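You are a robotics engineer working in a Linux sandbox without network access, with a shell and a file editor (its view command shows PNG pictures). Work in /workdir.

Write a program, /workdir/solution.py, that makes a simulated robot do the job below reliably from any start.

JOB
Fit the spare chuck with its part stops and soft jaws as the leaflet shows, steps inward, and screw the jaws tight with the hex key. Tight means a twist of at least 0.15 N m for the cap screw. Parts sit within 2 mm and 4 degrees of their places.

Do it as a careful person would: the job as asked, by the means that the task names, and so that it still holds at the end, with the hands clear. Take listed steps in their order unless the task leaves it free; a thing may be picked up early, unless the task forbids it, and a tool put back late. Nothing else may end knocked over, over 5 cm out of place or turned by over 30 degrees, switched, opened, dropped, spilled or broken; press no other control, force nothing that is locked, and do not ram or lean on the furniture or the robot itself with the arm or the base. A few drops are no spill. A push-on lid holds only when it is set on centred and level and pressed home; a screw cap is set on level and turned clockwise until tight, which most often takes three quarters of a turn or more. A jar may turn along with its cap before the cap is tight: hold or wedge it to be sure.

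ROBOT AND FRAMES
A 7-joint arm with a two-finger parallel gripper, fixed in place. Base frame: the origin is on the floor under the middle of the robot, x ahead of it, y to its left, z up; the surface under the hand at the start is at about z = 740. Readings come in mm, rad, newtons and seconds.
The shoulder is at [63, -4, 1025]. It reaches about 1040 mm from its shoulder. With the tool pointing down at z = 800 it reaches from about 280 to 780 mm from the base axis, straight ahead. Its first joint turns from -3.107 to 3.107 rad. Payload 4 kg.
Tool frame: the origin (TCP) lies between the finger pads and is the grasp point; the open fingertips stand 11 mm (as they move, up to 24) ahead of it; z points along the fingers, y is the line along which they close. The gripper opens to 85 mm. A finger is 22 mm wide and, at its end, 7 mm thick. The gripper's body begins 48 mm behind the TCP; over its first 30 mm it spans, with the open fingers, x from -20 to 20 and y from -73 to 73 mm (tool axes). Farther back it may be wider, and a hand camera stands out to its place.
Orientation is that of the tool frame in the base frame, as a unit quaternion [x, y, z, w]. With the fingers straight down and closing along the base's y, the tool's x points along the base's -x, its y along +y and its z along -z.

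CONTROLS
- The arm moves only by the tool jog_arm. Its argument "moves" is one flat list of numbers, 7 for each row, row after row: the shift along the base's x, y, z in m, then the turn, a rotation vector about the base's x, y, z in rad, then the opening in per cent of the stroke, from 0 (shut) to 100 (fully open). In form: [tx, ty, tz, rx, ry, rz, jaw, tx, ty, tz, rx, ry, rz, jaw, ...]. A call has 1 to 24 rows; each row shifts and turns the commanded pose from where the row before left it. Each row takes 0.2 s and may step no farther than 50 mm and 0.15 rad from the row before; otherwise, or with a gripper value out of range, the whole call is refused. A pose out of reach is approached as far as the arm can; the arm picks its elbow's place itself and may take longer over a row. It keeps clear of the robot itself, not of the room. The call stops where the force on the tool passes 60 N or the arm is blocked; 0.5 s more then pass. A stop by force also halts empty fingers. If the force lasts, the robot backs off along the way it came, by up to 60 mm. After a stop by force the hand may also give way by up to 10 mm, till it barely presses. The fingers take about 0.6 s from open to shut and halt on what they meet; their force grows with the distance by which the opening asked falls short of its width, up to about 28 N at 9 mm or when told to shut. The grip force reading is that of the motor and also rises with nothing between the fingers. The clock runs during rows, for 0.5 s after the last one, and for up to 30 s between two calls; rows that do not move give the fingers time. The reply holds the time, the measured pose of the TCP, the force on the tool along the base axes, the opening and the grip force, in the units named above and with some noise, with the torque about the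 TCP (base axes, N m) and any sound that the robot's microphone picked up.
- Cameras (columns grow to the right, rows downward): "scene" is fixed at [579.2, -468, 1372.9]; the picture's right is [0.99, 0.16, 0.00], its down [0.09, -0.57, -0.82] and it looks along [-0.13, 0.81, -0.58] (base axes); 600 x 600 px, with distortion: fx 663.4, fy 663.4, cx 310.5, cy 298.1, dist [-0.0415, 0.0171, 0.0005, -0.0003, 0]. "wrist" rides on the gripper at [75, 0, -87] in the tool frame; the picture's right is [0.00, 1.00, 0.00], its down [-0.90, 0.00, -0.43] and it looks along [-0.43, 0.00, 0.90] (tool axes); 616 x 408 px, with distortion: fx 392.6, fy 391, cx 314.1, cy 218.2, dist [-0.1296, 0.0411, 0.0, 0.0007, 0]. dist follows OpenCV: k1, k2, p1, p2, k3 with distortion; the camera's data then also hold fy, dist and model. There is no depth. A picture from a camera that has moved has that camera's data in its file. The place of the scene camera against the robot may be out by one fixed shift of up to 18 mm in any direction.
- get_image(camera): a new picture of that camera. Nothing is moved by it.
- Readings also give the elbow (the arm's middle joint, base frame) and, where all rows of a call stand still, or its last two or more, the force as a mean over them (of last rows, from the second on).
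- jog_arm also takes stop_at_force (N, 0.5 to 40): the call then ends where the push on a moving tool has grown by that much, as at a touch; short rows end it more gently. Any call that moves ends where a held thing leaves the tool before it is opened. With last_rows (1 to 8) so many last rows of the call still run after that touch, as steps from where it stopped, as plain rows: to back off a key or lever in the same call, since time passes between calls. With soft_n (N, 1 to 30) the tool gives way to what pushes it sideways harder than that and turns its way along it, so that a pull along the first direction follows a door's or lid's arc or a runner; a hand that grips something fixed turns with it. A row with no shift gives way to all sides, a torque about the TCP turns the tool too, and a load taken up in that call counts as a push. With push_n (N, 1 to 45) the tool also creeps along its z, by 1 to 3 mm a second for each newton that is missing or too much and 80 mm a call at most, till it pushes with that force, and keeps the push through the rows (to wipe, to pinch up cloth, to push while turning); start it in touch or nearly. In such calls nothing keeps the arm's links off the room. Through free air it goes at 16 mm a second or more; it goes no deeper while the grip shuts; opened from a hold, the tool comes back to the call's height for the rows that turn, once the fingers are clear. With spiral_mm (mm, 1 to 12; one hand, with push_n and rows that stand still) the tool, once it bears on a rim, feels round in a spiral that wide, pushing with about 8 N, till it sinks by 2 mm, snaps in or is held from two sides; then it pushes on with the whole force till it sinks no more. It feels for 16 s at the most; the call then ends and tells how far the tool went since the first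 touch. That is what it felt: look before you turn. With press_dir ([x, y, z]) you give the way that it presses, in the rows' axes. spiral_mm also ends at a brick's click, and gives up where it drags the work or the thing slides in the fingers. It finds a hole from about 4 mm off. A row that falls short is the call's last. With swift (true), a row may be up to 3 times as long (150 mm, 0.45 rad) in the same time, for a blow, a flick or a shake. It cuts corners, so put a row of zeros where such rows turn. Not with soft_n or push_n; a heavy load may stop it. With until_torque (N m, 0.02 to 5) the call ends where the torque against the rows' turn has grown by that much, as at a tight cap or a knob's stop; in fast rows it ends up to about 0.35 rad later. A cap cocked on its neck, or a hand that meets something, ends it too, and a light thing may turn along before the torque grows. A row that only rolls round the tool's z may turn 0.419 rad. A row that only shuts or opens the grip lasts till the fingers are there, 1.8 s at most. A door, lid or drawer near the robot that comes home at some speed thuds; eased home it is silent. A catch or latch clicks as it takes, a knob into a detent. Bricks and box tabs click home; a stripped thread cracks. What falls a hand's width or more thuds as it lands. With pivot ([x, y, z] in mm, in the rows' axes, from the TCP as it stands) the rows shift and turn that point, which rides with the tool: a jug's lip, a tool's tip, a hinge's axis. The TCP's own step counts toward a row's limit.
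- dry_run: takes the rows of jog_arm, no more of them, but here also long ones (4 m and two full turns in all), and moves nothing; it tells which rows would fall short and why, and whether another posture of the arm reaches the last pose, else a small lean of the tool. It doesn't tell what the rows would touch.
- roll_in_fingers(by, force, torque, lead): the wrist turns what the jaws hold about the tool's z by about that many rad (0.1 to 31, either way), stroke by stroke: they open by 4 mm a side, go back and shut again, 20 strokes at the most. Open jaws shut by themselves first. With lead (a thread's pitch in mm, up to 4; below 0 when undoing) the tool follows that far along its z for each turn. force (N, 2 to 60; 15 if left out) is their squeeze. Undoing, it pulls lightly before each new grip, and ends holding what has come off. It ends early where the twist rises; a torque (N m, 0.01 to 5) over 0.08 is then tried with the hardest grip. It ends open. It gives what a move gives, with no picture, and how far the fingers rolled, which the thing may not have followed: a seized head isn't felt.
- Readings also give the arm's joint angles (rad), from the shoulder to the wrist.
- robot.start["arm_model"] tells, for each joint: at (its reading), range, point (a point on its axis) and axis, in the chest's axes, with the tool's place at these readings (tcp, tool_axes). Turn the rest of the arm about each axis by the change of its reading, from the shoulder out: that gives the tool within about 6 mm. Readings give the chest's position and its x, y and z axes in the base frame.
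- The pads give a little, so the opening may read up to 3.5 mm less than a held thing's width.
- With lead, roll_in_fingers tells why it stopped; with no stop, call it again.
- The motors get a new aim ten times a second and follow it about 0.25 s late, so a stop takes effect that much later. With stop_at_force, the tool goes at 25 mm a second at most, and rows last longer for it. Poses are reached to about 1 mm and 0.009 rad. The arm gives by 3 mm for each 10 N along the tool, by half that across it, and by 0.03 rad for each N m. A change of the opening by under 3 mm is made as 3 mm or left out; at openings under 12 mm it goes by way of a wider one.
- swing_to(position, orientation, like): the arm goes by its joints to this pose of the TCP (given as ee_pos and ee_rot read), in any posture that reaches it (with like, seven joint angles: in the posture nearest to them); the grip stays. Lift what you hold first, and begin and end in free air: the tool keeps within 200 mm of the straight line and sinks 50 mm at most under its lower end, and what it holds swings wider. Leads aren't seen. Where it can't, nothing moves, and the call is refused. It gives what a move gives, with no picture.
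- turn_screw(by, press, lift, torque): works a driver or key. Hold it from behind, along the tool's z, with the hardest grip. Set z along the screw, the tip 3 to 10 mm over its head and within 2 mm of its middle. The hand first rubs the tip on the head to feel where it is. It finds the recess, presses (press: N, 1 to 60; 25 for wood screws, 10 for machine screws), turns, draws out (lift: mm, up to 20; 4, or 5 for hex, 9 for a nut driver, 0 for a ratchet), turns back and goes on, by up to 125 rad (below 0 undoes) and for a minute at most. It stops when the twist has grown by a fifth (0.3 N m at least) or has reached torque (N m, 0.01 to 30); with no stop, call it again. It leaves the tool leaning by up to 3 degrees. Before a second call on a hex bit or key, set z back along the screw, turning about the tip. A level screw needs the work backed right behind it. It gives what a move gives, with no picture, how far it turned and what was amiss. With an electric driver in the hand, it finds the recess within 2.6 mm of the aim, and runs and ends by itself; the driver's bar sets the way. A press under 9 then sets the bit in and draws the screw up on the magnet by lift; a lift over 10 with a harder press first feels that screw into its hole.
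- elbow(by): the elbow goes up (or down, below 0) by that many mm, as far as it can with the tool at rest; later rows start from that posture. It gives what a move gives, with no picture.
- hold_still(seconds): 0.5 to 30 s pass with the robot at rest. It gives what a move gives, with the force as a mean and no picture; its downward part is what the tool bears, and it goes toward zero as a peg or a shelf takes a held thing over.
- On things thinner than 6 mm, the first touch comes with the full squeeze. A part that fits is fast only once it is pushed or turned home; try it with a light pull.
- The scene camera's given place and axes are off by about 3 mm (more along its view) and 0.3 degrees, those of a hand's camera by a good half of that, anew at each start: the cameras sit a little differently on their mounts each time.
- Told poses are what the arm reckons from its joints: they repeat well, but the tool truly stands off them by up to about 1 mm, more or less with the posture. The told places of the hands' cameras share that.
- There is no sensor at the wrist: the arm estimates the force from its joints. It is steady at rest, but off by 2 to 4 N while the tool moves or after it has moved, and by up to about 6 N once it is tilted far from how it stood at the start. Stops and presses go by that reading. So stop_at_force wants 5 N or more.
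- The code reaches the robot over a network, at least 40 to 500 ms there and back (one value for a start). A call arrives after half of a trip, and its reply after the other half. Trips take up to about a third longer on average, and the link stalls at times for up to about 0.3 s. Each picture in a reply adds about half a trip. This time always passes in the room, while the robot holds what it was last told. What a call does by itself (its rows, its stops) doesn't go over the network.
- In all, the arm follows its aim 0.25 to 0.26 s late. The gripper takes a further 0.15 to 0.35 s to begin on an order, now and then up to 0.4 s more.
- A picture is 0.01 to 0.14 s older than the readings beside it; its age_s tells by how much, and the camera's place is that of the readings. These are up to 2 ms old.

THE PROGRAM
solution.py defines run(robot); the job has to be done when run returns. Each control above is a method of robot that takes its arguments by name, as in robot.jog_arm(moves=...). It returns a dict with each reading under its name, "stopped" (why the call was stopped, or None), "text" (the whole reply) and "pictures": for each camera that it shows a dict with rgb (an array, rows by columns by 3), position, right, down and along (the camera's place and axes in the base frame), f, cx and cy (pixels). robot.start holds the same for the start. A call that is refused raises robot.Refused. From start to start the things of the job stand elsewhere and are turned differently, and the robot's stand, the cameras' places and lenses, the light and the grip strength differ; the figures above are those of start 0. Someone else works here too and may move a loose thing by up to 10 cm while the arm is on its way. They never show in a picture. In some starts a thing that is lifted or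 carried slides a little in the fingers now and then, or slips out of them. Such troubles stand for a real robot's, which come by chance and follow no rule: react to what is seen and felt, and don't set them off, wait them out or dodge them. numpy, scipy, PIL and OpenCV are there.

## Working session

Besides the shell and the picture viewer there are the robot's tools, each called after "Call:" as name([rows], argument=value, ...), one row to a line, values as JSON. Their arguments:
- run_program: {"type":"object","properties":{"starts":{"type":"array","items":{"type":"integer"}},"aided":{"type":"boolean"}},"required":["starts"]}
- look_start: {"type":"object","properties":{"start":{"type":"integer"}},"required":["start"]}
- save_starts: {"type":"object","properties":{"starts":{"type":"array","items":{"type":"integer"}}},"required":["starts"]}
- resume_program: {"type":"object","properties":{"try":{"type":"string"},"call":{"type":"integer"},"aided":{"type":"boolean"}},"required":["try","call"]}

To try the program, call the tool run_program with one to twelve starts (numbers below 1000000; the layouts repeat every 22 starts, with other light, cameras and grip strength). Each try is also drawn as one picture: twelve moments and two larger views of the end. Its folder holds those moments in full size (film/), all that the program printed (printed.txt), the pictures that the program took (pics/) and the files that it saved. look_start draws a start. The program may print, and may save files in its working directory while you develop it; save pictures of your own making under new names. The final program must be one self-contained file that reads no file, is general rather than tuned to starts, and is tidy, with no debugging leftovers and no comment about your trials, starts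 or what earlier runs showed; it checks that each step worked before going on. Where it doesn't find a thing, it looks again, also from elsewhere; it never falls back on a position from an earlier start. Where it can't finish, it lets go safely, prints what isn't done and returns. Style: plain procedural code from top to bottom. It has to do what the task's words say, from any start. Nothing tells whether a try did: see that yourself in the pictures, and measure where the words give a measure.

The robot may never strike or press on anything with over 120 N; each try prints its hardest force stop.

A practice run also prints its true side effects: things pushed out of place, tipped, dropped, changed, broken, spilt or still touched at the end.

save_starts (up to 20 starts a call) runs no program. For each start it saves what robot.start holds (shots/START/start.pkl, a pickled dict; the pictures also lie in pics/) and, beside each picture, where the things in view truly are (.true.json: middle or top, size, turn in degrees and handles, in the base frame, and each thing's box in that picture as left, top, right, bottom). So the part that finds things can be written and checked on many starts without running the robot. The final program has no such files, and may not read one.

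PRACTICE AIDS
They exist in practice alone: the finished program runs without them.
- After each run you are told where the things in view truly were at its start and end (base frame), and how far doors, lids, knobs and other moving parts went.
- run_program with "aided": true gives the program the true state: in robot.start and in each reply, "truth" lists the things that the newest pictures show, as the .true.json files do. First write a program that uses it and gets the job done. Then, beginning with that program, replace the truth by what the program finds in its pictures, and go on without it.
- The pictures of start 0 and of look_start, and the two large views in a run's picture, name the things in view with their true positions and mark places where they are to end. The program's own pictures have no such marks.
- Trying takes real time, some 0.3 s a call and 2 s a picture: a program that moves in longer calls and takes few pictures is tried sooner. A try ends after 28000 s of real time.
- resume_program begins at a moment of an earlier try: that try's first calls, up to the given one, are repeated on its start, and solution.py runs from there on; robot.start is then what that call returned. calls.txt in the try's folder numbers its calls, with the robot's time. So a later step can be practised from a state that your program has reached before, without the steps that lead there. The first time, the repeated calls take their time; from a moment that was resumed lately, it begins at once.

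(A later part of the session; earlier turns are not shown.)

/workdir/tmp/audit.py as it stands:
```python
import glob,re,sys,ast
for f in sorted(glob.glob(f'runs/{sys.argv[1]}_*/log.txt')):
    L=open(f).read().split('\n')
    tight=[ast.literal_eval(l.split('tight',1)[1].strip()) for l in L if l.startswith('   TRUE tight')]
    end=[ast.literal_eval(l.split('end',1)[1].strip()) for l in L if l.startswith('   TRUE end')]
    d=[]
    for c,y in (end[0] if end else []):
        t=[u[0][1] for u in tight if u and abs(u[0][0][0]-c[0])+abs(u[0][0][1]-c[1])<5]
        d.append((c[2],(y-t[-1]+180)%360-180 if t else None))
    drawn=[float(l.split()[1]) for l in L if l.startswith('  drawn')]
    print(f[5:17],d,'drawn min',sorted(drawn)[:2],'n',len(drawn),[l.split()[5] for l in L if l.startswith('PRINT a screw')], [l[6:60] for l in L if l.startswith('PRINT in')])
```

Call:
run_program(starts=[117,118,111,122,123,124,125,126,127,128,129,130], aided=true)

```text
start 117: the program ran to its end; ended at 2355 s after 952 calls; force stops 0; side effects: none; picture: runs/046_start117/film.png
truly, at the start (base frame, mm): part stop middle [480.0, 222.0, 760.0], turned 174.0 degrees; soft jaw middle [705.0, 377.0, 755.0], turned -3.0 degrees; part stop middle [488.0, 133.0, 760.0], turned 116.0 degrees; soft jaw middle [418.0, 370.0, 755.0], turned 80.0 degrees; part stop middle [659.0, 273.0, 760.0], turned -128.0 degrees; soft jaw middle [465.0, 558.0, 755.0], turned -9.0 degrees; cap screw middle [526.0, 21.0, 745.0], turned -141.0 degrees; cap screw middle [468.0, -132.0, 745.0], turned 168.0 degrees; cap screw middle [574.0, 4.0, 745.0], turned -157.0 degrees; screw block middle [520.0, -100.0, 753.0], turned -90.0 degrees; hex key middle [736.0, 2.0, 793.0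], turned -58.0 degrees; stop block middle [520.0, 400.0, 751.0], turned -90.0 degrees; key block middle [736.0, 2.0, 763.0], turned -58.0 degrees
truly, at the end (base frame, mm): part stop middle [628.0, 180.0, 808.0], turned 162.0 degrees; soft jaw middle [663.0, 150.0, 822.0], turned 0.0 degrees; part stop middle [575.0, 150.0, 808.0], turned -137.0 degrees; soft jaw middle [584.0, 195.0, 822.0], turned 120.0 degrees; part stop middle [628.0, 120.0, 808.0], turned -158.0 degrees; soft jaw middle [584.0, 104.0, 822.0], turned -120.0 degrees; cap screw middle [584.0, 105.0, 818.0], turned 95.0 degrees; cap screw middle [662.0, 150.0, 818.0], turned -138.0 degrees; cap screw middle [584.0, 195.0, 818.0], turned 102.0 degrees; hex key middle [736.0, 2.0, 793.0], turned -57.0 degrees; key block middle [736.0, 2.0, 763.0], turned -58.0 degrees; screw block middle [520.0, -100.0, 753.0], turned -90.0 degrees; stop block middle [520.0, 400.0, 751.0], turned -90.0 degrees; leaflet middle [941.0, 132.0, 873.0], turned -97.0 degrees
a screw is tight, at 0.76 N m
a screw is tight, at 0.67 N m
a screw is tight, at 0.86 N m
done

start 118: the program ran to its end; ended at 1779 s after 800 calls; force stops 0; side effects: none; picture: runs/046_start118/film.png
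truly, at the start (base frame, mm): part stop middle [392.0, 584.0, 760.0], turned 25.0 degrees; soft jaw middle [264.0, 756.0, 755.0], turned 164.0 degrees; part stop middle [174.0, 721.0, 760.0], turned -151.0 degrees; soft jaw middle [266.0, 291.0, 755.0], turned 105.0 degrees; part stop middle [445.0, 470.0, 772.0], turned 33.0 degrees; soft jaw middle [306.0, 498.0, 755.0], turned 155.0 degrees; cap screw middle [307.0, 342.0, 745.0], turned -179.0 degrees; cap screw middle [559.0, 5.0, 745.0], turned 153.0 degrees; cap screw middle [605.0, 141.0, 745.0], turned -78.0 degrees; stop block middle [191.0, 474.0, 751.0], turned -45.0 degrees
truly, at the end (base frame, mm): part stop middle [422.0, 394.0, 808.0], turned 138.0 degrees; soft jaw middle [469.0, 398.0, 822.0], turned 45.0 degrees; part stop middle [465.0, 352.0, 808.0], turned 148.0 degrees; soft jaw middle [380.0, 375.0, 822.0], turned 165.0 degrees; part stop middle [407.0, 336.0, 808.0], turned 108.0 degrees; soft jaw middle [445.0, 310.0, 822.0], turned -75.0 degrees; cap screw middle [381.0, 374.0, 818.0], turned 30.0 degrees; cap screw middle [445.0, 310.0, 818.0], turned -132.0 degrees; cap screw middle [468.0, 397.0, 818.0], turned -75.0 degrees; hex key middle [649.0, 272.0, 793.0], turned -48.0 degrees; key block middle [649.0, 272.0, 763.0], turned -48.0 degrees; stop block middle [191.0, 474.0, 751.0], turned -45.0 degrees; screw block middle [544.0, 120.0, 753.0], turned -45.0 degrees; leaflet middle [715.0, 475.0, 873.0], turned -42.0 degrees
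trouble: the stop slipped
trouble: the screw slipped
a screw is tight, at 0.79 N m
a screw is tight, at 0.66 N m
trouble: the key has shifted in the fingers
a screw is tight, at 0.68 N m
done

start 111: the program ran to its end; ended at 2832 s after 1367 calls; force stops 0; side effects: none; picture: runs/046_start111/film.png
truly, at the start (base frame, mm): part stop middle [449.0, 71.0, 760.0], turned 45.0 degrees; soft jaw middle [605.0, 267.0, 755.0], turned 123.0 degrees; part stop middle [528.0, 433.0, 760.0], turned -66.0 degrees; soft jaw middle [389.0, 360.0, 755.0], turned 54.0 degrees; part stop middle [509.0, 380.0, 760.0], turned 175.0 degrees; soft jaw middle [528.0, 5.0, 755.0], turned 171.0 degrees; cap screw middle [590.0, -39.0, 745.0], turned 166.0 degrees; cap screw middle [643.0, -83.0, 745.0], turned -72.0 degrees; cap screw middle [722.0, -142.0, 745.0], turned -10.0 degrees; stop block middle [474.0, 191.0, 751.0], turned -45.0 degrees; leaflet middle [853.0, 277.0, 873.0], turned -60.0 degrees
truly, at the end (base frame, mm): part stop middle [689.0, 53.0, 808.0], turned -75.0 degrees; soft jaw middle [751.0, 115.0, 822.0], turned 45.0 degrees; part stop middle [705.0, 112.0, 808.0], turned -146.0 degrees; soft jaw middle [728.0, 27.0, 822.0], turned -75.0 degrees; part stop middle [748.0, 69.0, 808.0], turned -159.0 degrees; soft jaw middle [663.0, 92.0, 822.0], turned 165.0 degrees; cap screw middle [751.0, 115.0, 818.0], turned 72.0 degrees; cap screw middle [728.0, 28.0, 818.0], turned -156.0 degrees; cap screw middle [664.0, 91.0, 818.0], turned -162.0 degrees; leaflet middle [853.0, 277.0, 873.0], turned -60.0 degrees; stop block middle [474.0, 191.0, 751.0], turned -45.0 degrees; hex key middle [989.0, -23.0, 793.0], turned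 156.0 degrees; screw block middle [827.0, -161.0, 753.0], turned -45.0 degrees; key block middle [989.0, -23.0, 763.0], turned -24.0 degrees
trouble: the stop does not go in
a screw is tight, at 0.67 N m
trouble: the key has shifted in the fingers
a screw is tight, at 0.83 N m
a screw is tight, at 0.85 N m
trouble: the fingers met something
trouble: the key does not go in
trouble: the key slipped
done

start 122: the program ran to its end; ended at 1342 s after 662 calls; force stops 0; side effects: none; picture: runs/046_start122/film.png
truly, at the start (base frame, mm): part stop middle [813.0, -142.0, 760.0], turned -5.0 degrees; soft jaw middle [725.0, 46.0, 755.0], turned 73.0 degrees; part stop middle [490.0, -225.0, 760.0], turned 43.0 degrees; soft jaw middle [790.0, -211.0, 755.0], turned -160.0 degrees; part stop middle [583.0, -187.0, 760.0], turned 134.0 degrees; soft jaw middle [667.0, -245.0, 755.0], turned -79.0 degrees; cap screw middle [427.0, -279.0, 745.0], turned 124.0 degrees; cap screw middle [378.0, -249.0, 745.0], turned 173.0 degrees; cap screw middle [402.0, -424.0, 745.0], turned 27.0 degrees; screw block middle [297.0, -438.0, 753.0], turned -135.0 degrees; hex key middle [492.0, -510.0, 793.0], turned -126.0 degrees; key block middle [492.0, -510.0, 763.0], turned -126.0 degrees
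truly, at the end (base frame, mm): part stop middle [571.0, -316.0, 808.0], turned -64.0 degrees; soft jaw middle [575.0, -363.0, 822.0], turned -45.0 degrees; part stop middle [528.0, -359.0, 808.0], turned 103.0 degrees; soft jaw middle [551.0, -274.0, 822.0], turned 74.0 degrees; part stop middle [513.0, -301.0, 808.0], turned 164.0 degrees; soft jaw middle [486.0, -339.0, 822.0], turned -164.0 degrees; cap screw middle [487.0, -339.0, 818.0], turned 53.0 degrees; cap screw middle [574.0, -362.0, 818.0], turned 169.0 degrees; cap screw middle [551.0, -275.0, 818.0], turned 56.0 degrees; hex key middle [493.0, -510.0, 794.0], turned -126.0 degrees; key block middle [492.0, -510.0, 763.0], turned -126.0 degrees; screw block middle [297.0, -438.0, 753.0], turned -135.0 degrees; stop block middle [651.0, -85.0, 751.0], turned -135.0 degrees; leaflet middle [702.0, -595.0, 873.0], turned -128.0 degrees
trouble: the fingers met something
a screw is tight, at 0.75 N m
a screw is tight, at 0.66 N m
a screw is tight, at 0.73 N m
done

start 123: the program ran to its end; ended at 1366 s after 604 calls; force stops 0; side effects: none; picture: runs/046_start123/film.png
truly, at the start (base frame, mm): part stop middle [601.0, 270.0, 760.0], turned 177.0 degrees; soft jaw middle [603.0, 547.0, 755.0], turned 108.0 degrees; part stop middle [489.0, 229.0, 760.0], turned 105.0 degrees; soft jaw middle [727.0, 525.0, 755.0], turned 75.0 degrees; part stop middle [680.0, 236.0, 772.0], turned 157.0 degrees; soft jaw middle [789.0, 338.0, 755.0], turned 123.0 degrees; cap screw middle [513.0, 117.0, 745.0], turned -160.0 degrees; cap screw middle [494.0, 181.0, 745.0], turned 180.0 degrees; cap screw middle [663.0, -191.0, 745.0], turned -75.0 degrees; stop block middle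 [570.0, 400.0, 751.0], turned -90.0 degrees
truly, at the end (base frame, mm): part stop middle [625.0, 150.0, 808.0], turned 146.0 degrees; soft jaw middle [634.0, 196.0, 822.0], turned 120.0 degrees; part stop middle [678.0, 180.0, 808.0], turned -32.0 degrees; soft jaw middle [713.0, 150.0, 822.0], turned 0.0 degrees; part stop middle [677.0, 119.0, 808.0], turned 21.0 degrees; soft jaw middle [634.0, 104.0, 822.0], turned -119.0 degrees; cap screw middle [712.0, 150.0, 818.0], turned -136.0 degrees; cap screw middle [634.0, 105.0, 818.0], turned 92.0 degrees; cap screw middle [634.0, 195.0, 818.0], turned 69.0 degrees; hex key middle [745.0, -107.0, 793.0], turned -65.0 degrees; screw block middle [570.0, -100.0, 753.0], turned -90.0 degrees; leaflet middle [952.0, 135.0, 873.0], turned -87.0 degrees; key block middle [746.0, -107.0, 763.0], turned -65.0 degrees; stop block middle [570.0, 400.0, 751.0], turned -90.0 degrees
a screw is tight, at 0.62 N m
a screw is tight, at 0.81 N m
a screw is tight, at 0.68 N m
done

start 124: the program ran to its end; ended at 1969 s after 937 calls; force stops 0; side effects: none; picture: runs/046_start124/film.png
truly, at the start (base frame, mm): part stop middle [509.0, 6.0, 760.0], turned -61.0 degrees; soft jaw middle [644.0, 138.0, 755.0], turned -157.0 degrees; part stop middle [774.0, 241.0, 760.0], turned 173.0 degrees; soft jaw middle [796.0, 117.0, 755.0], turned -166.0 degrees; part stop middle [533.0, 84.0, 760.0], turned 14.0 degrees; soft jaw middle [686.0, 294.0, 755.0], turned 175.0 degrees; cap screw middle [626.0, -149.0, 745.0], turned -177.0 degrees; cap screw middle [625.0, -227.0, 745.0], turned 88.0 degrees; cap screw middle [497.0, -175.0, 745.0], turned -110.0 degrees; screw block middle [570.0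, -250.0, 753.0], turned -90.0 degrees; hex key middle [715.0, -175.0, 793.0], turned -83.0 degrees; key block middle [715.0, -175.0, 763.0], turned -83.0 degrees
truly, at the end (base frame, mm): part stop middle [678.0, -30.0, 808.0], turned -106.0 degrees; soft jaw middle [633.0, -46.0, 822.0], turned -121.0 degrees; part stop middle [678.0, 30.0, 808.0], turned 97.0 degrees; soft jaw middle [634.0, 46.0, 822.0], turned 120.0 degrees; part stop middle [625.0, 0.0, 808.0], turned 176.0 degrees; soft jaw middle [713.0, -1.0, 822.0], turned 0.0 degrees; cap screw middle [634.0, 45.0, 818.0], turned 150.0 degrees; cap screw middle [634.0, -45.0, 818.0], turned -126.0 degrees; cap screw middle [712.0, 0.0, 818.0], turned 59.0 degrees; hex key middle [715.0, -175.0, 793.0], turned -83.0 degrees; key block middle [715.0, -175.0, 763.0], turned -83.0 degrees; screw block middle [570.0, -250.0, 753.0], turned -90.0 degrees; stop block middle [570.0, 250.0, 751.0], turned -90.0 degrees; leaflet middle [957.0, 62.0, 873.0], turned -86.0 degrees
trouble: the stop slipped
trouble: the jaw slipped
trouble: the screw slipped
a screw is tight, at 0.76 N m
trouble: the key has shifted in the fingers
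a screw is tight, at 0.64 N m
trouble: the key has shifted in the fingers
trouble: the key slipped
a screw is tight, at 0.73 N m
done

start 125: the program ran to its end; ended at 1323 s after 686 calls; force stops 0; side effects: none; picture: runs/046_start125/film.png
truly, at the start (base frame, mm): part stop middle [282.0, 744.0, 760.0], turned -21.0 degrees; soft jaw middle [-19.0, 591.0, 755.0], turned 104.0 degrees; part stop middle [149.0, 615.0, 760.0], turned 100.0 degrees; soft jaw middle [310.0, 437.0, 755.0], turned -105.0 degrees; part stop middle [144.0, 569.0, 760.0], turned 114.0 degrees; soft jaw middle [22.0, 710.0, 755.0], turned 109.0 degrees; cap screw middle [382.0, 473.0, 745.0], turned -89.0 degrees; cap screw middle [477.0, 465.0, 745.0], turned -130.0 degrees; cap screw middle [310.0, 511.0, 745.0], turned -124.0 degrees; stop block middle [50.0, 520.0, 751.0], turned 0.0 degrees
truly, at the end (base frame, mm): part stop middle [330.0, 628.0, 808.0], turned 24.0 degrees; soft jaw middle [346.0, 584.0, 822.0], turned -30.0 degrees; part stop middle [300.0, 575.0, 808.0], turned 175.0 degrees; soft jaw middle [254.0, 584.0, 822.0], turned -150.0 degrees; part stop middle [270.0, 628.0, 808.0], turned 144.0 degrees; soft jaw middle [300.0, 663.0, 822.0], turned 90.0 degrees; cap screw middle [255.0, 584.0, 818.0], turned -118.0 degrees; cap screw middle [345.0, 584.0, 818.0], turned -110.0 degrees; cap screw middle [300.0, 662.0, 818.0], turned 159.0 degrees; hex key middle [500.0, 628.0, 793.0], turned -3.0 degrees; key block middle [500.0, 628.0, 763.0], turned -3.0 degrees; stop block middle [50.0, 520.0, 751.0], turned 0.0 degrees; leaflet middle [345.0, 899.0, 873.0], turned 1.0 degrees; screw block middle [550.0, 519.0, 753.0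], turned 1.0 degrees
a screw is tight, at 0.81 N m
a screw is tight, at 0.67 N m
a screw is tight, at 0.73 N m
done

start 126: the program ran to its end; ended at 1786 s after 839 calls; force stops 0; side effects: none; picture: runs/046_start126/film.png
truly, at the start (base frame, mm): part stop middle [679.0, 260.0, 760.0], turned 154.0 degrees; soft jaw middle [501.0, 198.0, 755.0], turned 31.0 degrees; part stop middle [707.0, 421.0, 760.0], turned -179.0 degrees; soft jaw middle [495.0, 283.0, 755.0], turned -38.0 degrees; part stop middle [640.0, 232.0, 760.0], turned 10.0 degrees; soft jaw middle [569.0, 130.0, 755.0], turned 166.0 degrees; cap screw middle [508.0, -97.0, 745.0], turned -118.0 degrees; cap screw middle [508.0, -388.0, 745.0], turned 117.0 degrees; cap screw middle [645.0, -200.0, 745.0], turned 46.0 degrees; screw block middle [570.0, -250.0, 753.0], turned -90.0 degrees
truly, at the end (base frame, mm): part stop middle [678.0, -31.0, 808.0], turned -118.0 degrees; soft jaw middle [634.0, 46.0, 822.0], turned 120.0 degrees; part stop middle [625.0, 0.0, 808.0], turned -72.0 degrees; soft jaw middle [713.0, -1.0, 822.0], turned -1.0 degrees; part stop middle [678.0, 30.0, 808.0], turned -141.0 degrees; soft jaw middle [634.0, -46.0, 822.0], turned -120.0 degrees; cap screw middle [712.0, 0.0, 818.0], turned 58.0 degrees; cap screw middle [634.0, 45.0, 818.0], turned 66.0 degrees; cap screw middle [634.0, -45.0, 818.0], turned -139.0 degrees; hex key middle [767.0, -162.0, 793.0], turned -93.0 degrees; key block middle [767.0, -162.0, 763.0], turned -93.0 degrees; leaflet middle [941.0, -24.0, 873.0], turned -96.0 degrees; screw block middle [569.0, -250.0, 753.0], turned -91.0 degrees; stop block middle [570.0, 250.0, 751.0], turned -90.0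 degrees
trouble: the stop slipped
a screw is tight, at 0.75 N m
trouble: the key has shifted in the fingers
a screw is tight, at 0.80 N m
trouble: the key has shifted in the fingers
a screw is tight, at 0.76 N m
done

start 127: the program ran to its end; ended at 1512 s after 702 calls; force stops 0; side effects: none; picture: runs/046_start127/film.png
truly, at the start (base frame, mm): part stop middle [378.0, 576.0, 760.0], turned -171.0 degrees; soft jaw middle [309.0, 563.0, 755.0], turned -119.0 degrees; part stop middle [257.0, 440.0, 760.0], turned -81.0 degrees; soft jaw middle [490.0, 572.0, 755.0], turned -146.0 degrees; part stop middle [522.0, 403.0, 772.0], turned -15.0 degrees; soft jaw middle [273.0, 347.0, 755.0], turned -3.0 degrees; cap screw middle [638.0, 200.0, 745.0], turned 34.0 degrees; cap screw middle [453.0, 308.0, 745.0], turned -96.0 degrees; cap screw middle [724.0, 87.0, 745.0], turned -178.0 degrees; screw block middle [544.0, 191.0, 753.0], turned -45.0 degrees; hex key middle [664.0, 336.0, 793.0], turned -18.0 degrees; key block middle [664.0, 336.0, 763.0], turned -18.0 degrees
truly, at the end (base frame, mm): part stop middle [422.0, 465.0, 808.0], turned -140.0 degrees; soft jaw middle [380.0, 445.0, 822.0], turned 165.0 degrees; part stop middle [465.0, 423.0, 808.0], turned -67.0 degrees; soft jaw middle [445.0, 380.0, 822.0], turned -75.0 degrees; part stop middle [406.0, 407.0, 808.0], turned -136.0 degrees; soft jaw middle [468.0, 469.0, 822.0], turned 45.0 degrees; cap screw middle [468.0, 468.0, 818.0], turned 104.0 degrees; cap screw middle [445.0, 381.0, 818.0], turned 173.0 degrees; cap screw middle [381.0, 445.0, 818.0], turned 169.0 degrees; hex key middle [664.0, 336.0, 793.0], turned -18.0 degrees; key block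 middle [664.0, 336.0, 763.0], turned -18.0 degrees; screw block middle [544.0, 191.0, 753.0], turned -45.0 degrees; stop block middle [191.0, 545.0, 751.0], turned -45.0 degrees; leaflet middle [605.0, 702.0, 873.0], turned -54.0 degrees
trouble: the jaw is not where it was
a screw is tight, at 0.92 N m
a screw is tight, at 0.89 N m
a screw is tight, at 0.78 N m
done

start 128: the program ran to its end; ended at 1648 s after 763 calls; force stops 0; side effects: none; picture: runs/046_start128/film.png
truly, at the start (base frame, mm): part stop middle [829.0, 400.0, 760.0], turned -42.0 degrees; soft jaw middle [675.0, 352.0, 755.0], turned 150.0 degrees; part stop middle [756.0, 422.0, 760.0], turned -121.0 degrees; soft jaw middle [502.0, 352.0, 755.0], turned 62.0 degrees; part stop middle [472.0, 497.0, 760.0], turned 168.0 degrees; soft jaw middle [516.0, 207.0, 755.0], turned 144.0 degrees; cap screw middle [724.0, -33.0, 745.0], turned -91.0 degrees; cap screw middle [647.0, -18.0, 745.0], turned 27.0 degrees; cap screw middle [504.0, -133.0, 745.0], turned -18.0 degrees; stop block middle [570.0, 400.0, 751.0], turned -90.0 degrees
truly, at the end (base frame, mm): part stop middle [625.0, 150.0, 808.0], turned 15.0 degrees; soft jaw middle [634.0, 196.0, 822.0], turned 120.0 degrees; part stop middle [678.0, 180.0, 808.0], turned 150.0 degrees; soft jaw middle [713.0, 150.0, 822.0], turned 0.0 degrees; part stop middle [677.0, 119.0, 808.0], turned 130.0 degrees; soft jaw middle [634.0, 104.0, 822.0], turned -120.0 degrees; cap screw middle [634.0, 105.0, 818.0], turned 136.0 degrees; cap screw middle [712.0, 150.0, 818.0], turned 90.0 degrees; cap screw middle [634.0, 195.0, 818.0], turned 115.0 degrees; leaflet middle [922.0, 45.0, 873.0], turned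 -93.0 degrees; hex key middle [703.0, -159.0, 793.0], turned -58.0 degrees; screw block middle [570.0, -100.0, 753.0], turned -90.0 degrees; stop block middle [570.0, 400.0, 751.0], turned -90.0 degrees; key block middle [704.0, -158.0, 763.0], turned -58.0 degrees
a screw is tight, at 0.70 N m
trouble: the key has shifted in the fingers
trouble: the key has shifted in the fingers
a screw is tight, at 0.66 N m
trouble: the key has shifted in the fingers
a screw is tight, at 0.54 N m
done

start 129: the program ran to its end; ended at 1215 s after 641 calls; force stops 0; side effects: none; picture: runs/046_start129/film.png
truly, at the start (base frame, mm): part stop middle [656.0, 321.0, 760.0], turned -149.0 degrees; soft jaw middle [546.0, 237.0, 755.0], turned -142.0 degrees; part stop middle [517.0, 147.0, 760.0], turned -166.0 degrees; soft jaw middle [686.0, 267.0, 755.0], turned -161.0 degrees; part stop middle [661.0, 413.0, 760.0], turned 76.0 degrees; soft jaw middle [710.0, 454.0, 755.0], turned -69.0 degrees; cap screw middle [510.0, -4.0, 745.0], turned 123.0 degrees; cap screw middle [530.0, 66.0, 745.0], turned -146.0 degrees; cap screw middle [658.0, -228.0, 745.0], turned -180.0 degrees; screw block middle [570.0, -150.0, 753.0], turned -90.0 degrees; hex key middle [703.0, -121.0, 793.0], turned -110.0 degrees; stop block middle [570.0, 350.0, 751.0], turned -90.0 degrees; key block middle [703.0, -121.0, 763.0], turned -110.0 degrees
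truly, at the end (base frame, mm): part stop middle [625.0, 100.0, 808.0], turned -117.0 degrees; soft jaw middle [634.0, 145.0, 822.0], turned 120.0 degrees; part stop middle [678.0, 130.0, 808.0], turned -108.0 degrees; soft jaw middle [634.0, 54.0, 822.0], turned -120.0 degrees; part stop middle [678.0, 69.0, 808.0], turned 123.0 degrees; soft jaw middle [713.0, 100.0, 822.0], turned -1.0 degrees; cap screw middle [634.0, 145.0, 818.0], turned 94.0 degrees; cap screw middle [712.0, 100.0, 818.0], turned -151.0 degrees; cap screw middle [634.0, 55.0, 818.0], turned 137.0 degrees; hex key middle [704.0, -120.0, 793.0], turned -110.0 degrees; leaflet middle [877.0, 207.0, 873.0], turned -88.0 degrees; key block middle [703.0, -121.0, 763.0], turned -110.0 degrees; screw block middle [570.0, -150.0, 753.0], turned -90.0 degrees; stop block middle [570.0, 350.0, 751.0], turned -90.0 degrees
a screw is tight, at 1.04 N m
a screw is tight, at 0.71 N m
a screw is tight, at 0.60 N m
done

start 130: the program ran to its end; ended at 1669 s after 778 calls; force stops 0; side effects: none; picture: runs/046_start130/film.png
truly, at the start (base frame, mm): part stop middle [528.0, 172.0, 760.0], turned -20.0 degrees; soft jaw middle [701.0, 321.0, 755.0], turned 6.0 degrees; part stop middle [626.0, 336.0, 760.0], turned 37.0 degrees; soft jaw middle [672.0, 538.0, 755.0], turned 117.0 degrees; part stop middle [468.0, 385.0, 760.0], turned 147.0 degrees; soft jaw middle [556.0, 518.0, 755.0], turned -20.0 degrees; cap screw middle [484.0, 63.0, 745.0], turned 180.0 degrees; cap screw middle [612.0, 6.0, 745.0], turned -98.0 degrees; cap screw middle [599.0, -204.0, 745.0], turned 148.0 degrees; screw block middle [570.0, -100.0, 753.0], turned -90.0 degrees; hex key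 middle [704.0, -64.0, 793.0], turned -59.0 degrees; key block middle [704.0, -64.0, 763.0], turned -59.0 degrees
truly, at the end (base frame, mm): part stop middle [678.0, 180.0, 808.0], turned -81.0 degrees; soft jaw middle [634.0, 104.0, 822.0], turned -120.0 degrees; part stop middle [678.0, 119.0, 808.0], turned 96.0 degrees; soft jaw middle [634.0, 196.0, 822.0], turned 120.0 degrees; part stop middle [625.0, 150.0, 808.0], turned 133.0 degrees; soft jaw middle [713.0, 149.0, 822.0], turned 0.0 degrees; cap screw middle [634.0, 105.0, 818.0], turned 141.0 degrees; cap screw middle [634.0, 195.0, 818.0], turned 42.0 degrees; cap screw middle [712.0, 150.0, 818.0], turned -146.0 degrees; hex key middle [704.0, -63.0, 793.0], turned -59.0 degrees; key block middle [704.0, -64.0, 763.0], turned -59.0 degrees; screw block middle [570.0, -100.0, 753.0], turned -90.0 degrees; leaflet middle [958.0, 114.0, 873.0], turned -85.0 degrees; stop block middle [570.0, 400.0, 751.0], turned -90.0 degrees
trouble: the screw slipped
trouble: the screw slipped
a screw is tight, at 0.68 N m
a screw is tight, at 0.90 N m
trouble: the key has shifted in the fingers
a screw is tight, at 0.58 N m
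done
```

```bash
cd /workdir && python tmp/audit.py 046 && for s in 111 122 127; do echo "== $s"; grep -nE -B6 "PRINT trouble: (the stop does not go in|the fingers met|the key does not go|the jaw is not where)" runs/046_start$s/log.txt | grep -vE "picture|swing_to" | cut -c1-210; done
```

```text
046_start111 [(818.0, 0.0), (818.0, 0.0), (818.0, 0.0)] drawn min [6.1, 6.6] n 24 ['at', 'at', 'at'] ['in put_down the key slipped', 'in put_down the key did not stay in its place']
046_start117 [(818.0, 0.0), (818.0, 0.0), (818.0, 0.0)] drawn min [8.2, 8.7] n 24 ['at', 'at', 'at'] []
046_start118 [(818.0, 0.0), (818.0, 0.0), (818.0, 0.0)] drawn min [9.3, 9.5] n 26 ['at', 'at', 'at'] []
046_start122 [(818.0, 0.0), (818.0, 0.0), (818.0, 0.0)] drawn min [8.2, 8.7] n 24 ['at', 'at', 'at'] []
046_start123 [(818.0, 0.0), (818.0, 0.0), (818.0, 0.0)] drawn min [6.9, 8.2] n 24 ['at', 'at', 'at'] []
046_start124 [(818.0, 0.0), (818.0, 0.0), (818.0, 0.0)] drawn min [8.2, 8.3] n 24 ['at', 'at', 'at'] []
046_start125 [(818.0, 0.0), (818.0, 0.0), (818.0, 0.0)] drawn min [7.3, 7.5] n 24 ['at', 'at', 'at'] []
046_start126 [(818.0, 0.0), (818.0, 0.0), (818.0, 0.0)] drawn min [7.4, 7.4] n 24 ['at', 'at', 'at'] []
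046_start127 [(818.0, 0.0), (818.0, 0.0), (818.0, 0.0)] drawn min [7.9, 8.4] n 24 ['at', 'at', 'at'] []
046_start128 [(818.0, 0.0), (818.0, 0.0), (818.0, 0.0)] drawn min [6.7, 8.4] n 24 ['at', 'at', 'at'] ['in put_down the key slipped']
046_start129 [(818.0, 0.0), (818.0, 0.0), (818.0, 0.0)] drawn min [8.2, 10.0] n 25 ['at', 'at', 'at'] []
046_start130 [(818.0, 0.0), (818.0, 0.0), (818.0, 0.0)] drawn min [6.9, 8.2] n 24 ['at', 'at', 'at'] []
== 111
176-#143 t255.7 jog_arm {'moves': '2 rows'} -> [705.9, 110.3, 853.6] w15.6 F[0.4, 0.4, -0.4] T[0.16, 0.11, -0.11] q[0.17, 1.02, 0.0, 0.82, -0.0, 1.33, 0.09] 
177-#144 t256.9 jog_arm {'moves': '2 rows'} -> [706.8, 111.2, 853.3] w15.6 F[-0.6, -1.7, -1.2] T[0.09, 0.14, -0.17] q[0.17, 1.02, 0.0, 0.8, 0.0, 1.34, 0.09] 
178-#145 t258.8 jog_arm {'moves': '9 rows', 'stop_at_force': 8.0} -> [707.5, 111.7, 849.0] w15.6 F[0.5, 0.0, 1.3] T[-0.12, -0.06, 0.08] q[0.17, 1.03, 0.0, 0.81, 0.0, 1.32, 0.09] {'stopped': "stopped in row 5: t
179-  sunk 9 [ 2.35 -0.47 12.75]
180-#146 t260.0 jog_arm {'moves': '2 rows'} -> [707.3, 111.4, 853.1] w15.6 F[0.5, 0.4, -1.9] T[-0.14, 0.2, -0.07] q[0.17, 1.03, 0.0, 0.8, 0.0, 1.34, 0.09] 
181-#147 t261.5 jog_arm {'moves': '4 rows'} -> [706.3, 112.5, 881.0] w15.6 F[0.5, -1.0, -1.5] T[0.0, 0.03, 0.05] q[0.17, 1.0, 0.0, 0.76, 0.0, 1.4, 0.09] 
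182:PRINT trouble: the stop does not go in
--
1223-  anchor screw block [-1.23  0.55 -0.04] 0.92 0.49
1224-  seen [-2.25  0.66 -0.11] 0.83 key mid [ 825.51 -161.39  793.35] yaw -120.2 tilt 1.0 score 0.95 TRUE [825.0, -160.0, 793.0] yaw 60.0 tilt 0 z [746.0, 841.0]
1225-#925 t1945.0 jog_arm {'moves': '13 rows', 'stop_at_force': 7.0} -> [806.3, -186.9, 848.7] w30.4 F[-2.8, -1.6, -0.4] T[0.08, -0.39, 0.21] q[-0.6, 1.58, 0.08, 0.03, -1.12, 1.59, 1.68] 
1226:PRINT trouble: the fingers met something
--
1359-#1026 t2120.2 jog_arm {'moves': '2 rows'} -> [786.4, -127.0, 862.7] w69.8 F[2.1, 0.2, -3.6] T[-0.21, 0.1, -0.04] q[0.02, 0.85, 0.17, 1.38, 0.37, 0.36, -0.78] 
1360-#1027 t2121.3 jog_arm {'moves': '2 rows'} -> [787.4, -125.8, 863.5] w69.8 F[1.4, 0.3, -2.9] T[-0.29, 0.07, 0.03] q[0.02, 0.85, 0.18, 1.39, 0.37, 0.34, -0.79] 
1361-#1028 t2123.2 jog_arm {'moves': '12 rows', 'stop_at_force': 8.0} -> [788.0, -125.6, 859.1] w69.8 F[0.5, -0.9, -0.9] T[0.1, 0.0, 0.36] q[0.02, 0.86, 0.18, 1.39, 0.37, 0.34, -0.79] {'stopped': "stopped in ro
1362-  sunk 9 [ 2.39 -0.33 20.32]
1363-#1029 t2124.4 jog_arm {'moves': '2 rows'} -> [787.7, -125.9, 862.7] w69.8 F[1.1, 0.9, -2.2] T[-0.22, -0.01, -0.07] q[0.02, 0.85, 0.18, 1.38, 0.37, 0.34, -0.79] 
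1364-#1030 t2126.0 jog_arm {'moves': '4 rows'} -> [786.1, -124.5, 883.2] w69.8 F[0.4, -0.2, -3.2] T[-0.12, -0.01, 0.04] q[0.02, 0.82, 0.16, 1.38, 0.36, 0.38, -0.77] 
1365:PRINT trouble: the key does not go in
== 122
340-  seen [-0.3  -0.21  0.  ] 1.0 screw mid [ 426.88 -279.44  745.44] yaw 14.5 tilt 85.0 score 0.94 TRUE [427.0, -279.0, 745.0] yaw 124.0 tilt 85 z [735.0, 755.0]
341-#287 t541.5 jog_arm {'moves': '12 rows', 'stop_at_force': 7.0} -> [427.6, -278.9, 783.9] w15.3 F[1.0, 1.5, 0.4] T[-0.25, 0.01, 0.07] q[-0.57, 0.77, -0.01, 1.66, 0.18, 0.84, -2.45] 
343-  seen [-0.11  0.21 -0.  ] 1.0 screw mid [ 426.78 -279.25  745.44] yaw 14.4 tilt 85.0 score 0.92 TRUE [427.0, -279.0, 745.0] yaw 124.0 tilt 85 z [735.0, 755.0]
344-#290 t544.6 jog_arm {'moves': '8 rows', 'stop_at_force': 7.0} -> [426.3, -278.6, 778.0] w15.3 F[-0.7, 1.6, 0.0] T[-0.23, -0.14, 0.11] q[-0.57, 0.78, -0.0, 1.67, 0.18, 0.82, -2.45] {'stopped': "stopped in ro
345:PRINT trouble: the fingers met something
== 127
152-  seen [-0.04  0.1   0.  ] 1.0 jaw mid [273.21 347.28 754.64] yaw -3.4 tilt 0.0 score 0.97 TRUE [273.0, 347.0, 755.0] yaw -3.0 tilt 0 z [740.0, 770.0]
153-#133 t281.4 jog_arm {'moves': '12 rows', 'stop_at_force': 7.0} -> [275.2, 346.6, 790.9] w40.0 F[1.5, -0.1, 0.6] T[-0.05, 0.13, -0.09] q[1.02, 0.62, 0.02, 1.97, -0.02, 0.55, -1.05] 
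155-  seen [0. 0. 0.] 1.0 jaw mid [273.21 347.28 754.64] yaw -3.4 tilt 0.0 score 0.00
156:PRINT trouble: the jaw is not where it was
```

View /workdir/runs/046_start111/film.png

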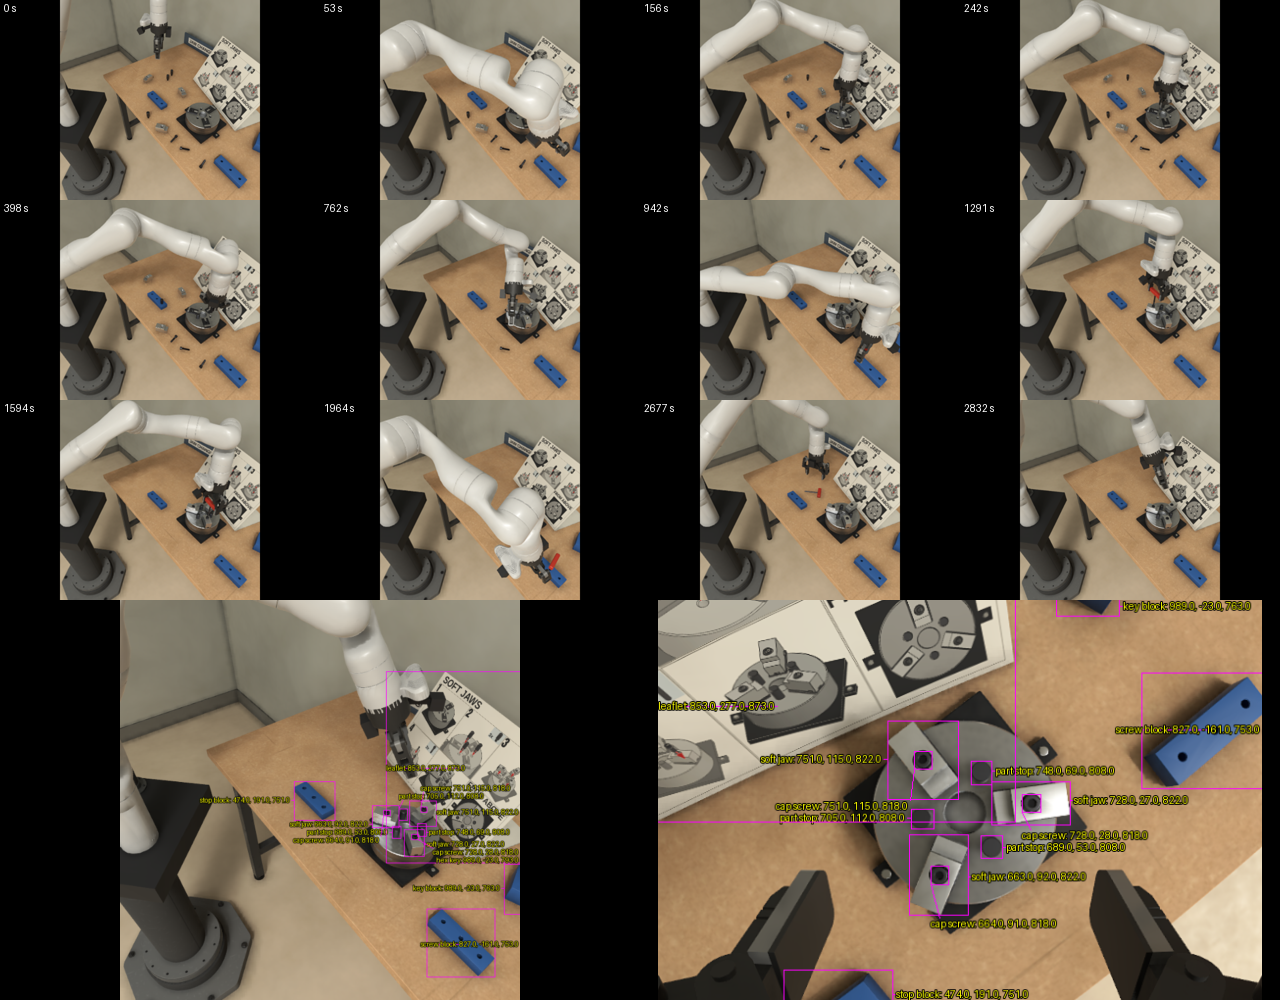

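```bash
cd /workdir && sed -n 50,215p runs/046_start111/log.txt | grep -E "MOVE|grip|TRUE|anchor|sunk|PRINT|PUT|placed|seen" | cut -c1-210; echo; sed -n 330,375p runs/046_start122/log.txt | grep -E "MOVE|LIFT|grip|TRUE|anchor|sunk|PRINT|PUT|placed|seen" | cut -c1-210
```

```text
stop mid [509.3  380.72 760.4 ] yaw -0.5 tilt 0.0 score 0.92 TRUE [509.0, 380.0, 760.0] yaw 175.0 tilt 0 z [740.0, 781.0] False
stop mid [449.36  71.21 760.4 ] yaw 1.2 tilt 0.0 score 0.92 TRUE [449.0, 71.0, 760.0] yaw 45.0 tilt 0 z [740.0, 781.0] False
screw mid [589.98 -38.22 745.37] yaw 56.4 tilt 85.0 score 0.91 TRUE [590.0, -39.0, 745.0] yaw 166.0 tilt 85 z [735.0, 755.0] False
screw mid [ 721.76 -140.9   745.37] yaw -118.5 tilt 85.0 score 0.84 TRUE [722.0, -142.0, 745.0] yaw -10.0 tilt 85 z [735.0, 755.0] False
screw mid [642.99 -82.63 745.37] yaw 178.8 tilt 85.0 score 0.82 TRUE [643.0, -83.0, 745.0] yaw -72.0 tilt 85 z [735.0, 755.0] False
MOVE stop  r638 cost 0.4 w16 hc0 | take c0.0 lean 0 open 30 span 642 | put c0.4 lean 0 open 30 span 665 -> chuck
  seen [ 0.12 -0.27  0.  ] 1.0 stop mid [527.98 433.21 760.4 ] yaw 0.0 tilt 0.0 score 0.97 TRUE [528.0, 433.0, 760.0] yaw -66.0 tilt 0 z [740.0, 781.0]
  seen [0.14 0.01 0.  ] 1.0 stop mid [528.11 433.22 760.4 ] yaw 0.5 tilt 0.0 score 0.97 TRUE [528.0, 433.0, 760.0] yaw -66.0 tilt 0 z [740.0, 781.0]
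  grip 4 [-0.01 -0.04 -0.75] 0.2 tip [0.1  0.07 0.75] [0.13 0.4 ] 0.13
    stop mid [704.86 111.77 853.3 ] yaw 15.2 tilt 0.2 score 0.95 TRUE [704.0, 112.0, 837.0] yaw -89.0 tilt 0 z [816.0, 857.0]
  anchor chuck [ 0.11 -0.06 -0.01] 0.84 1
  sunk 0 [ 0.92  0.04 17.11]
  grip 9 [0.93 0.01 4.1 ] 2.3 tip [ 2.1   0.54 -4.07] [0.06 0.41] 0.25
    stop mid [705.65 111.99 825.4 ] yaw 15.1 tilt 0.2 score 0.95 TRUE [705.0, 112.0, 809.0] yaw -89.0 tilt 1 z [788.0, 829.0]
  sunk 1 [ 1.82  0.04 16.81]
  sunk 2 [ 0.04  0.24 16.71]
  sunk 3 [ 0.03 -0.47 16.91]
  sunk 4 [ 1.34  0.54 16.91]
  grip 9 [ 0.66 -0.04  3.97] 1.7 tip [ 1.54  0.46 -3.95] [0.12 0.41] 0.27
    stop mid [706.61 112.94 825.3 ] yaw 15.1 tilt 0.2 score 0.95 TRUE [705.0, 112.0, 809.0] yaw -88.0 tilt 2 z [788.0, 830.0]
  sunk 5 [ 0.52  0.99 16.81]
  sunk 6 [-0.97  0.43 17.01]
  sunk 7 [ 0.18 -0.49 16.51]
  sunk 8 [ 0.64 -0.78 16.61]
  grip 9 [ 0.22 -0.05  3.62] 4.7 tip [ 2.66  0.78 -3.51] [0.08 0.41] 0.22
    stop mid [705.95 111.33 825.  ] yaw 15.1 tilt 0.1 score 0.95 TRUE [705.0, 111.0, 809.0] yaw -87.0 tilt 1 z [788.0, 829.0]
  sunk 9 [ 2.06 -0.38 17.01]
  grip 4 [0.42 0.13 5.97] 0.4 tip [ 0.67  0.03 -5.97] [0.18 0.4 ] 0.24
    stop mid [706.01 112.43 853.  ] yaw 15.1 tilt 0.2 score 0.95 TRUE [705.0, 113.0, 837.0] yaw -87.0 tilt 3 z [816.0, 858.0]
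  anchor chuck [ 0.11 -0.05 -0.09] 0.83 1
  sunk 0 [ 0.53 -0.28 15.99]
  grip 9 [0.28 0.09 3.02] 4.6 tip [ 2.7   0.6  -2.93] [0.1  0.41] 0.26
    stop mid [705.81 111.93 824.3 ] yaw 14.9 tilt 0.2 score 0.95 TRUE [705.0, 112.0, 809.0] yaw -87.0 tilt 1 z [788.0, 829.0]
  sunk 1 [ 1.43 -0.08 15.89]
  sunk 2 [ 0.55  0.23 15.69]
  sunk 3 [ 0.34 -0.39 15.69]
  sunk 4 [ 1.56  0.72 16.09]
  grip 9 [0.53 0.08 3.14] 1.6 tip [ 1.36  0.26 -3.13] [0.08 0.4 ] 0.31
    stop mid [707.64 113.21 821.26] yaw 15.1 tilt 1.5 score 0.95 TRUE [706.0, 112.0, 809.0] yaw -87.0 tilt 3 z [788.0, 830.0]
  sunk 5 [ 0.48  1.32 12.75]
  sunk 6 [-0.55 -0.18 12.75]
  sunk 7 [ 0.81 -0.92 12.85]
  sunk 8 [ 1.93 -1.16 12.85]
  grip 9 [0.63 0.05 0.04] 1.5 tip [ 1.44  0.32 -0.02] [0.05 0.41] 0.27
    stop mid [706.41 110.81 821.25] yaw 15.1 tilt 0.5 score 0.95 TRUE [705.0, 111.0, 809.0] yaw -87.0 tilt 2 z [788.0, 830.0]
  sunk 9 [ 2.35 -0.47 12.75]
PRINT trouble: the stop does not go in
PUT DOWN stop  r656 cost 0.0 w16.0 hc0 | take c0.0 lean 1 open 30.0 span 488 | put c0.0 lean 1 open 30.0 span 488 -> stop block
  grip 4 [-0.27 -0.43 11.48] -1.4 tip [ -1.05   0.52 -11.47] [0.03 0.42] 0.49
    stop mid [505.27 159.59 803.18] yaw 0.2 tilt 1.3 score 0.95 TRUE [504.0, 160.0, 802.0] yaw -101.0 tilt 2 z [781.0, 823.0]
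  anchor stop block [-0.   -0.11 -0.08] 0.83 0.62
  sunk 0 [0.49 0.28 1.96]
  anchor stop block [ 0.04 -0.01 -0.14] 0.93 0.78
  placed [ 0.4   0.1  -0.13] 0.86 stop mid [505.4  159.94 769.24] yaw 0.8 tilt 3.3 score 0.71 TRUE [505.0, 160.0, 770.0] yaw -101.0 tilt 0 z [750.0, 791.0]
  anchor key block [0. 0. 0.] 0.0 0.0
  anchor stop block [-0.08  0.05 -0.12] 0.96 1.47
MOVE stop  r396 cost 0.4 w16 hc0 | take c0.0 lean 0 open 30 span 402 | put c0.4 lean 0 open 30 span 643 -> chuck

  placed [-0.11  0.11  0.11] 0.12 screw mid [ 550.82 -275.21  825.58] yaw 75.0 tilt 0.0 score 1.15 TRUE [551.0, -275.0, 826.0] yaw 79.0 tilt 0 z [804.0, 847.0]
MOVE screw r448 cost 9.0 w7.4 hc4.2 | take c2.3 lean 10 open 15.4 span 496 | put c0.0 lean 10 open 21.4 span 521 -> table
  seen [-0.3  -0.21  0.  ] 1.0 screw mid [ 426.88 -279.44  745.44] yaw 14.5 tilt 85.0 score 0.94 TRUE [427.0, -279.0, 745.0] yaw 124.0 tilt 85 z [735.0, 755.0]
  seen [-0.11  0.21 -0.  ] 1.0 screw mid [ 426.78 -279.25  745.44] yaw 14.4 tilt 85.0 score 0.92 TRUE [427.0, -279.0, 745.0] yaw 124.0 tilt 85 z [735.0, 755.0]
PRINT trouble: the fingers met something
  anchor key block [ 0.04 -0.04 -0.08] 0.99 1.02
  seated [-0.38 -0.61 -0.49] [ 0.05 -1.17  1.22] 2.5 jaw mid [ 486.62 -339.69  821.48] yaw -163.8 tilt 1.2 score 0.93 TRUE [486.0, -339.0, 822.0] yaw -164.0 tilt 0 z [807.0, 837.0]
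  seated [ 0.21  0.4  -0.19] [-0.88  0.17  0.3 ] 2.8 jaw mid [ 551.17 -274.78  821.78] yaw 75.3 tilt 0.9 score 0.77 TRUE [551.0, -274.0, 822.0] yaw 75.0 tilt 0 z [807.0, 837.0]
  seated [ 0.33 -1.06 -0.56] [ 0.67  0.56 -0.26] 1.2 jaw mid [ 574.66 -363.58  821.41] yaw -45.3 tilt 0.9 score 0.86 TRUE [575.0, -363.0, 822.0] yaw -45.0 tilt 0 z [807.0, 837.0]
  seated [-0.34  0.12  0.06] [-0.22  0.03 -0.  ] 1.4 stop mid [ 570.97 -316.41  808.53] yaw -165.0 tilt 0.2 score 0.76 TRUE [571.0, -316.0, 808.0] yaw -64.0 tilt 0 z [788.0, 829.0]
  seated [ 0.12 -0.24  0.04] [-0.22  0.26 -0.05] 2.6 stop mid [ 512.77 -301.03  808.51] yaw -45.1 tilt 0.3 score 0.77 TRUE [513.0, -301.0, 808.0] yaw 164.0 tilt 0 z [788.0, 829.0]
  seated [ 0.06 -0.03  0.09] [0. 0. 0.] 1.5 screw mid [ 550.99 -275.35  825.56] yaw 75.0 tilt 0.0 score 0.89 TRUE [551.0, -275.0, 826.0] yaw 79.0 tilt 0 z [804.0, 847.0]
  seated [-0.16  0.19  0.33] [-0.31  0.29 -0.03] 1.3 stop mid [ 528.18 -359.26  808.8 ] yaw 74.9 tilt 0.4 score 0.91 TRUE [528.0, -359.0, 808.0] yaw 103.0 tilt 0 z [788.0, 829.0]
MOVE screw r448 cost 9.3 w7.4 hc5.5 | take c1.3 lean 5 open 15.4 span 442 | put c0.0 lean 5 open 21.4 span 490 -> table
  seen [ 0.06  0.13 -0.  ] 1.0 screw mid [ 426.98 -278.95  745.44] yaw 14.7 tilt 85.0 score 0.91 TRUE [427.0, -279.0, 745.0] yaw 124.0 tilt 85 z [735.0, 755.0]
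  seen [ 0.35  0.27 -0.  ] 1.0 screw mid [ 427.34 -278.7   745.44] yaw 14.6 tilt 85.0 score 0.88 TRUE [427.0, -279.0, 745.0] yaw 124.0 tilt 85 z [735.0, 755.0]
```

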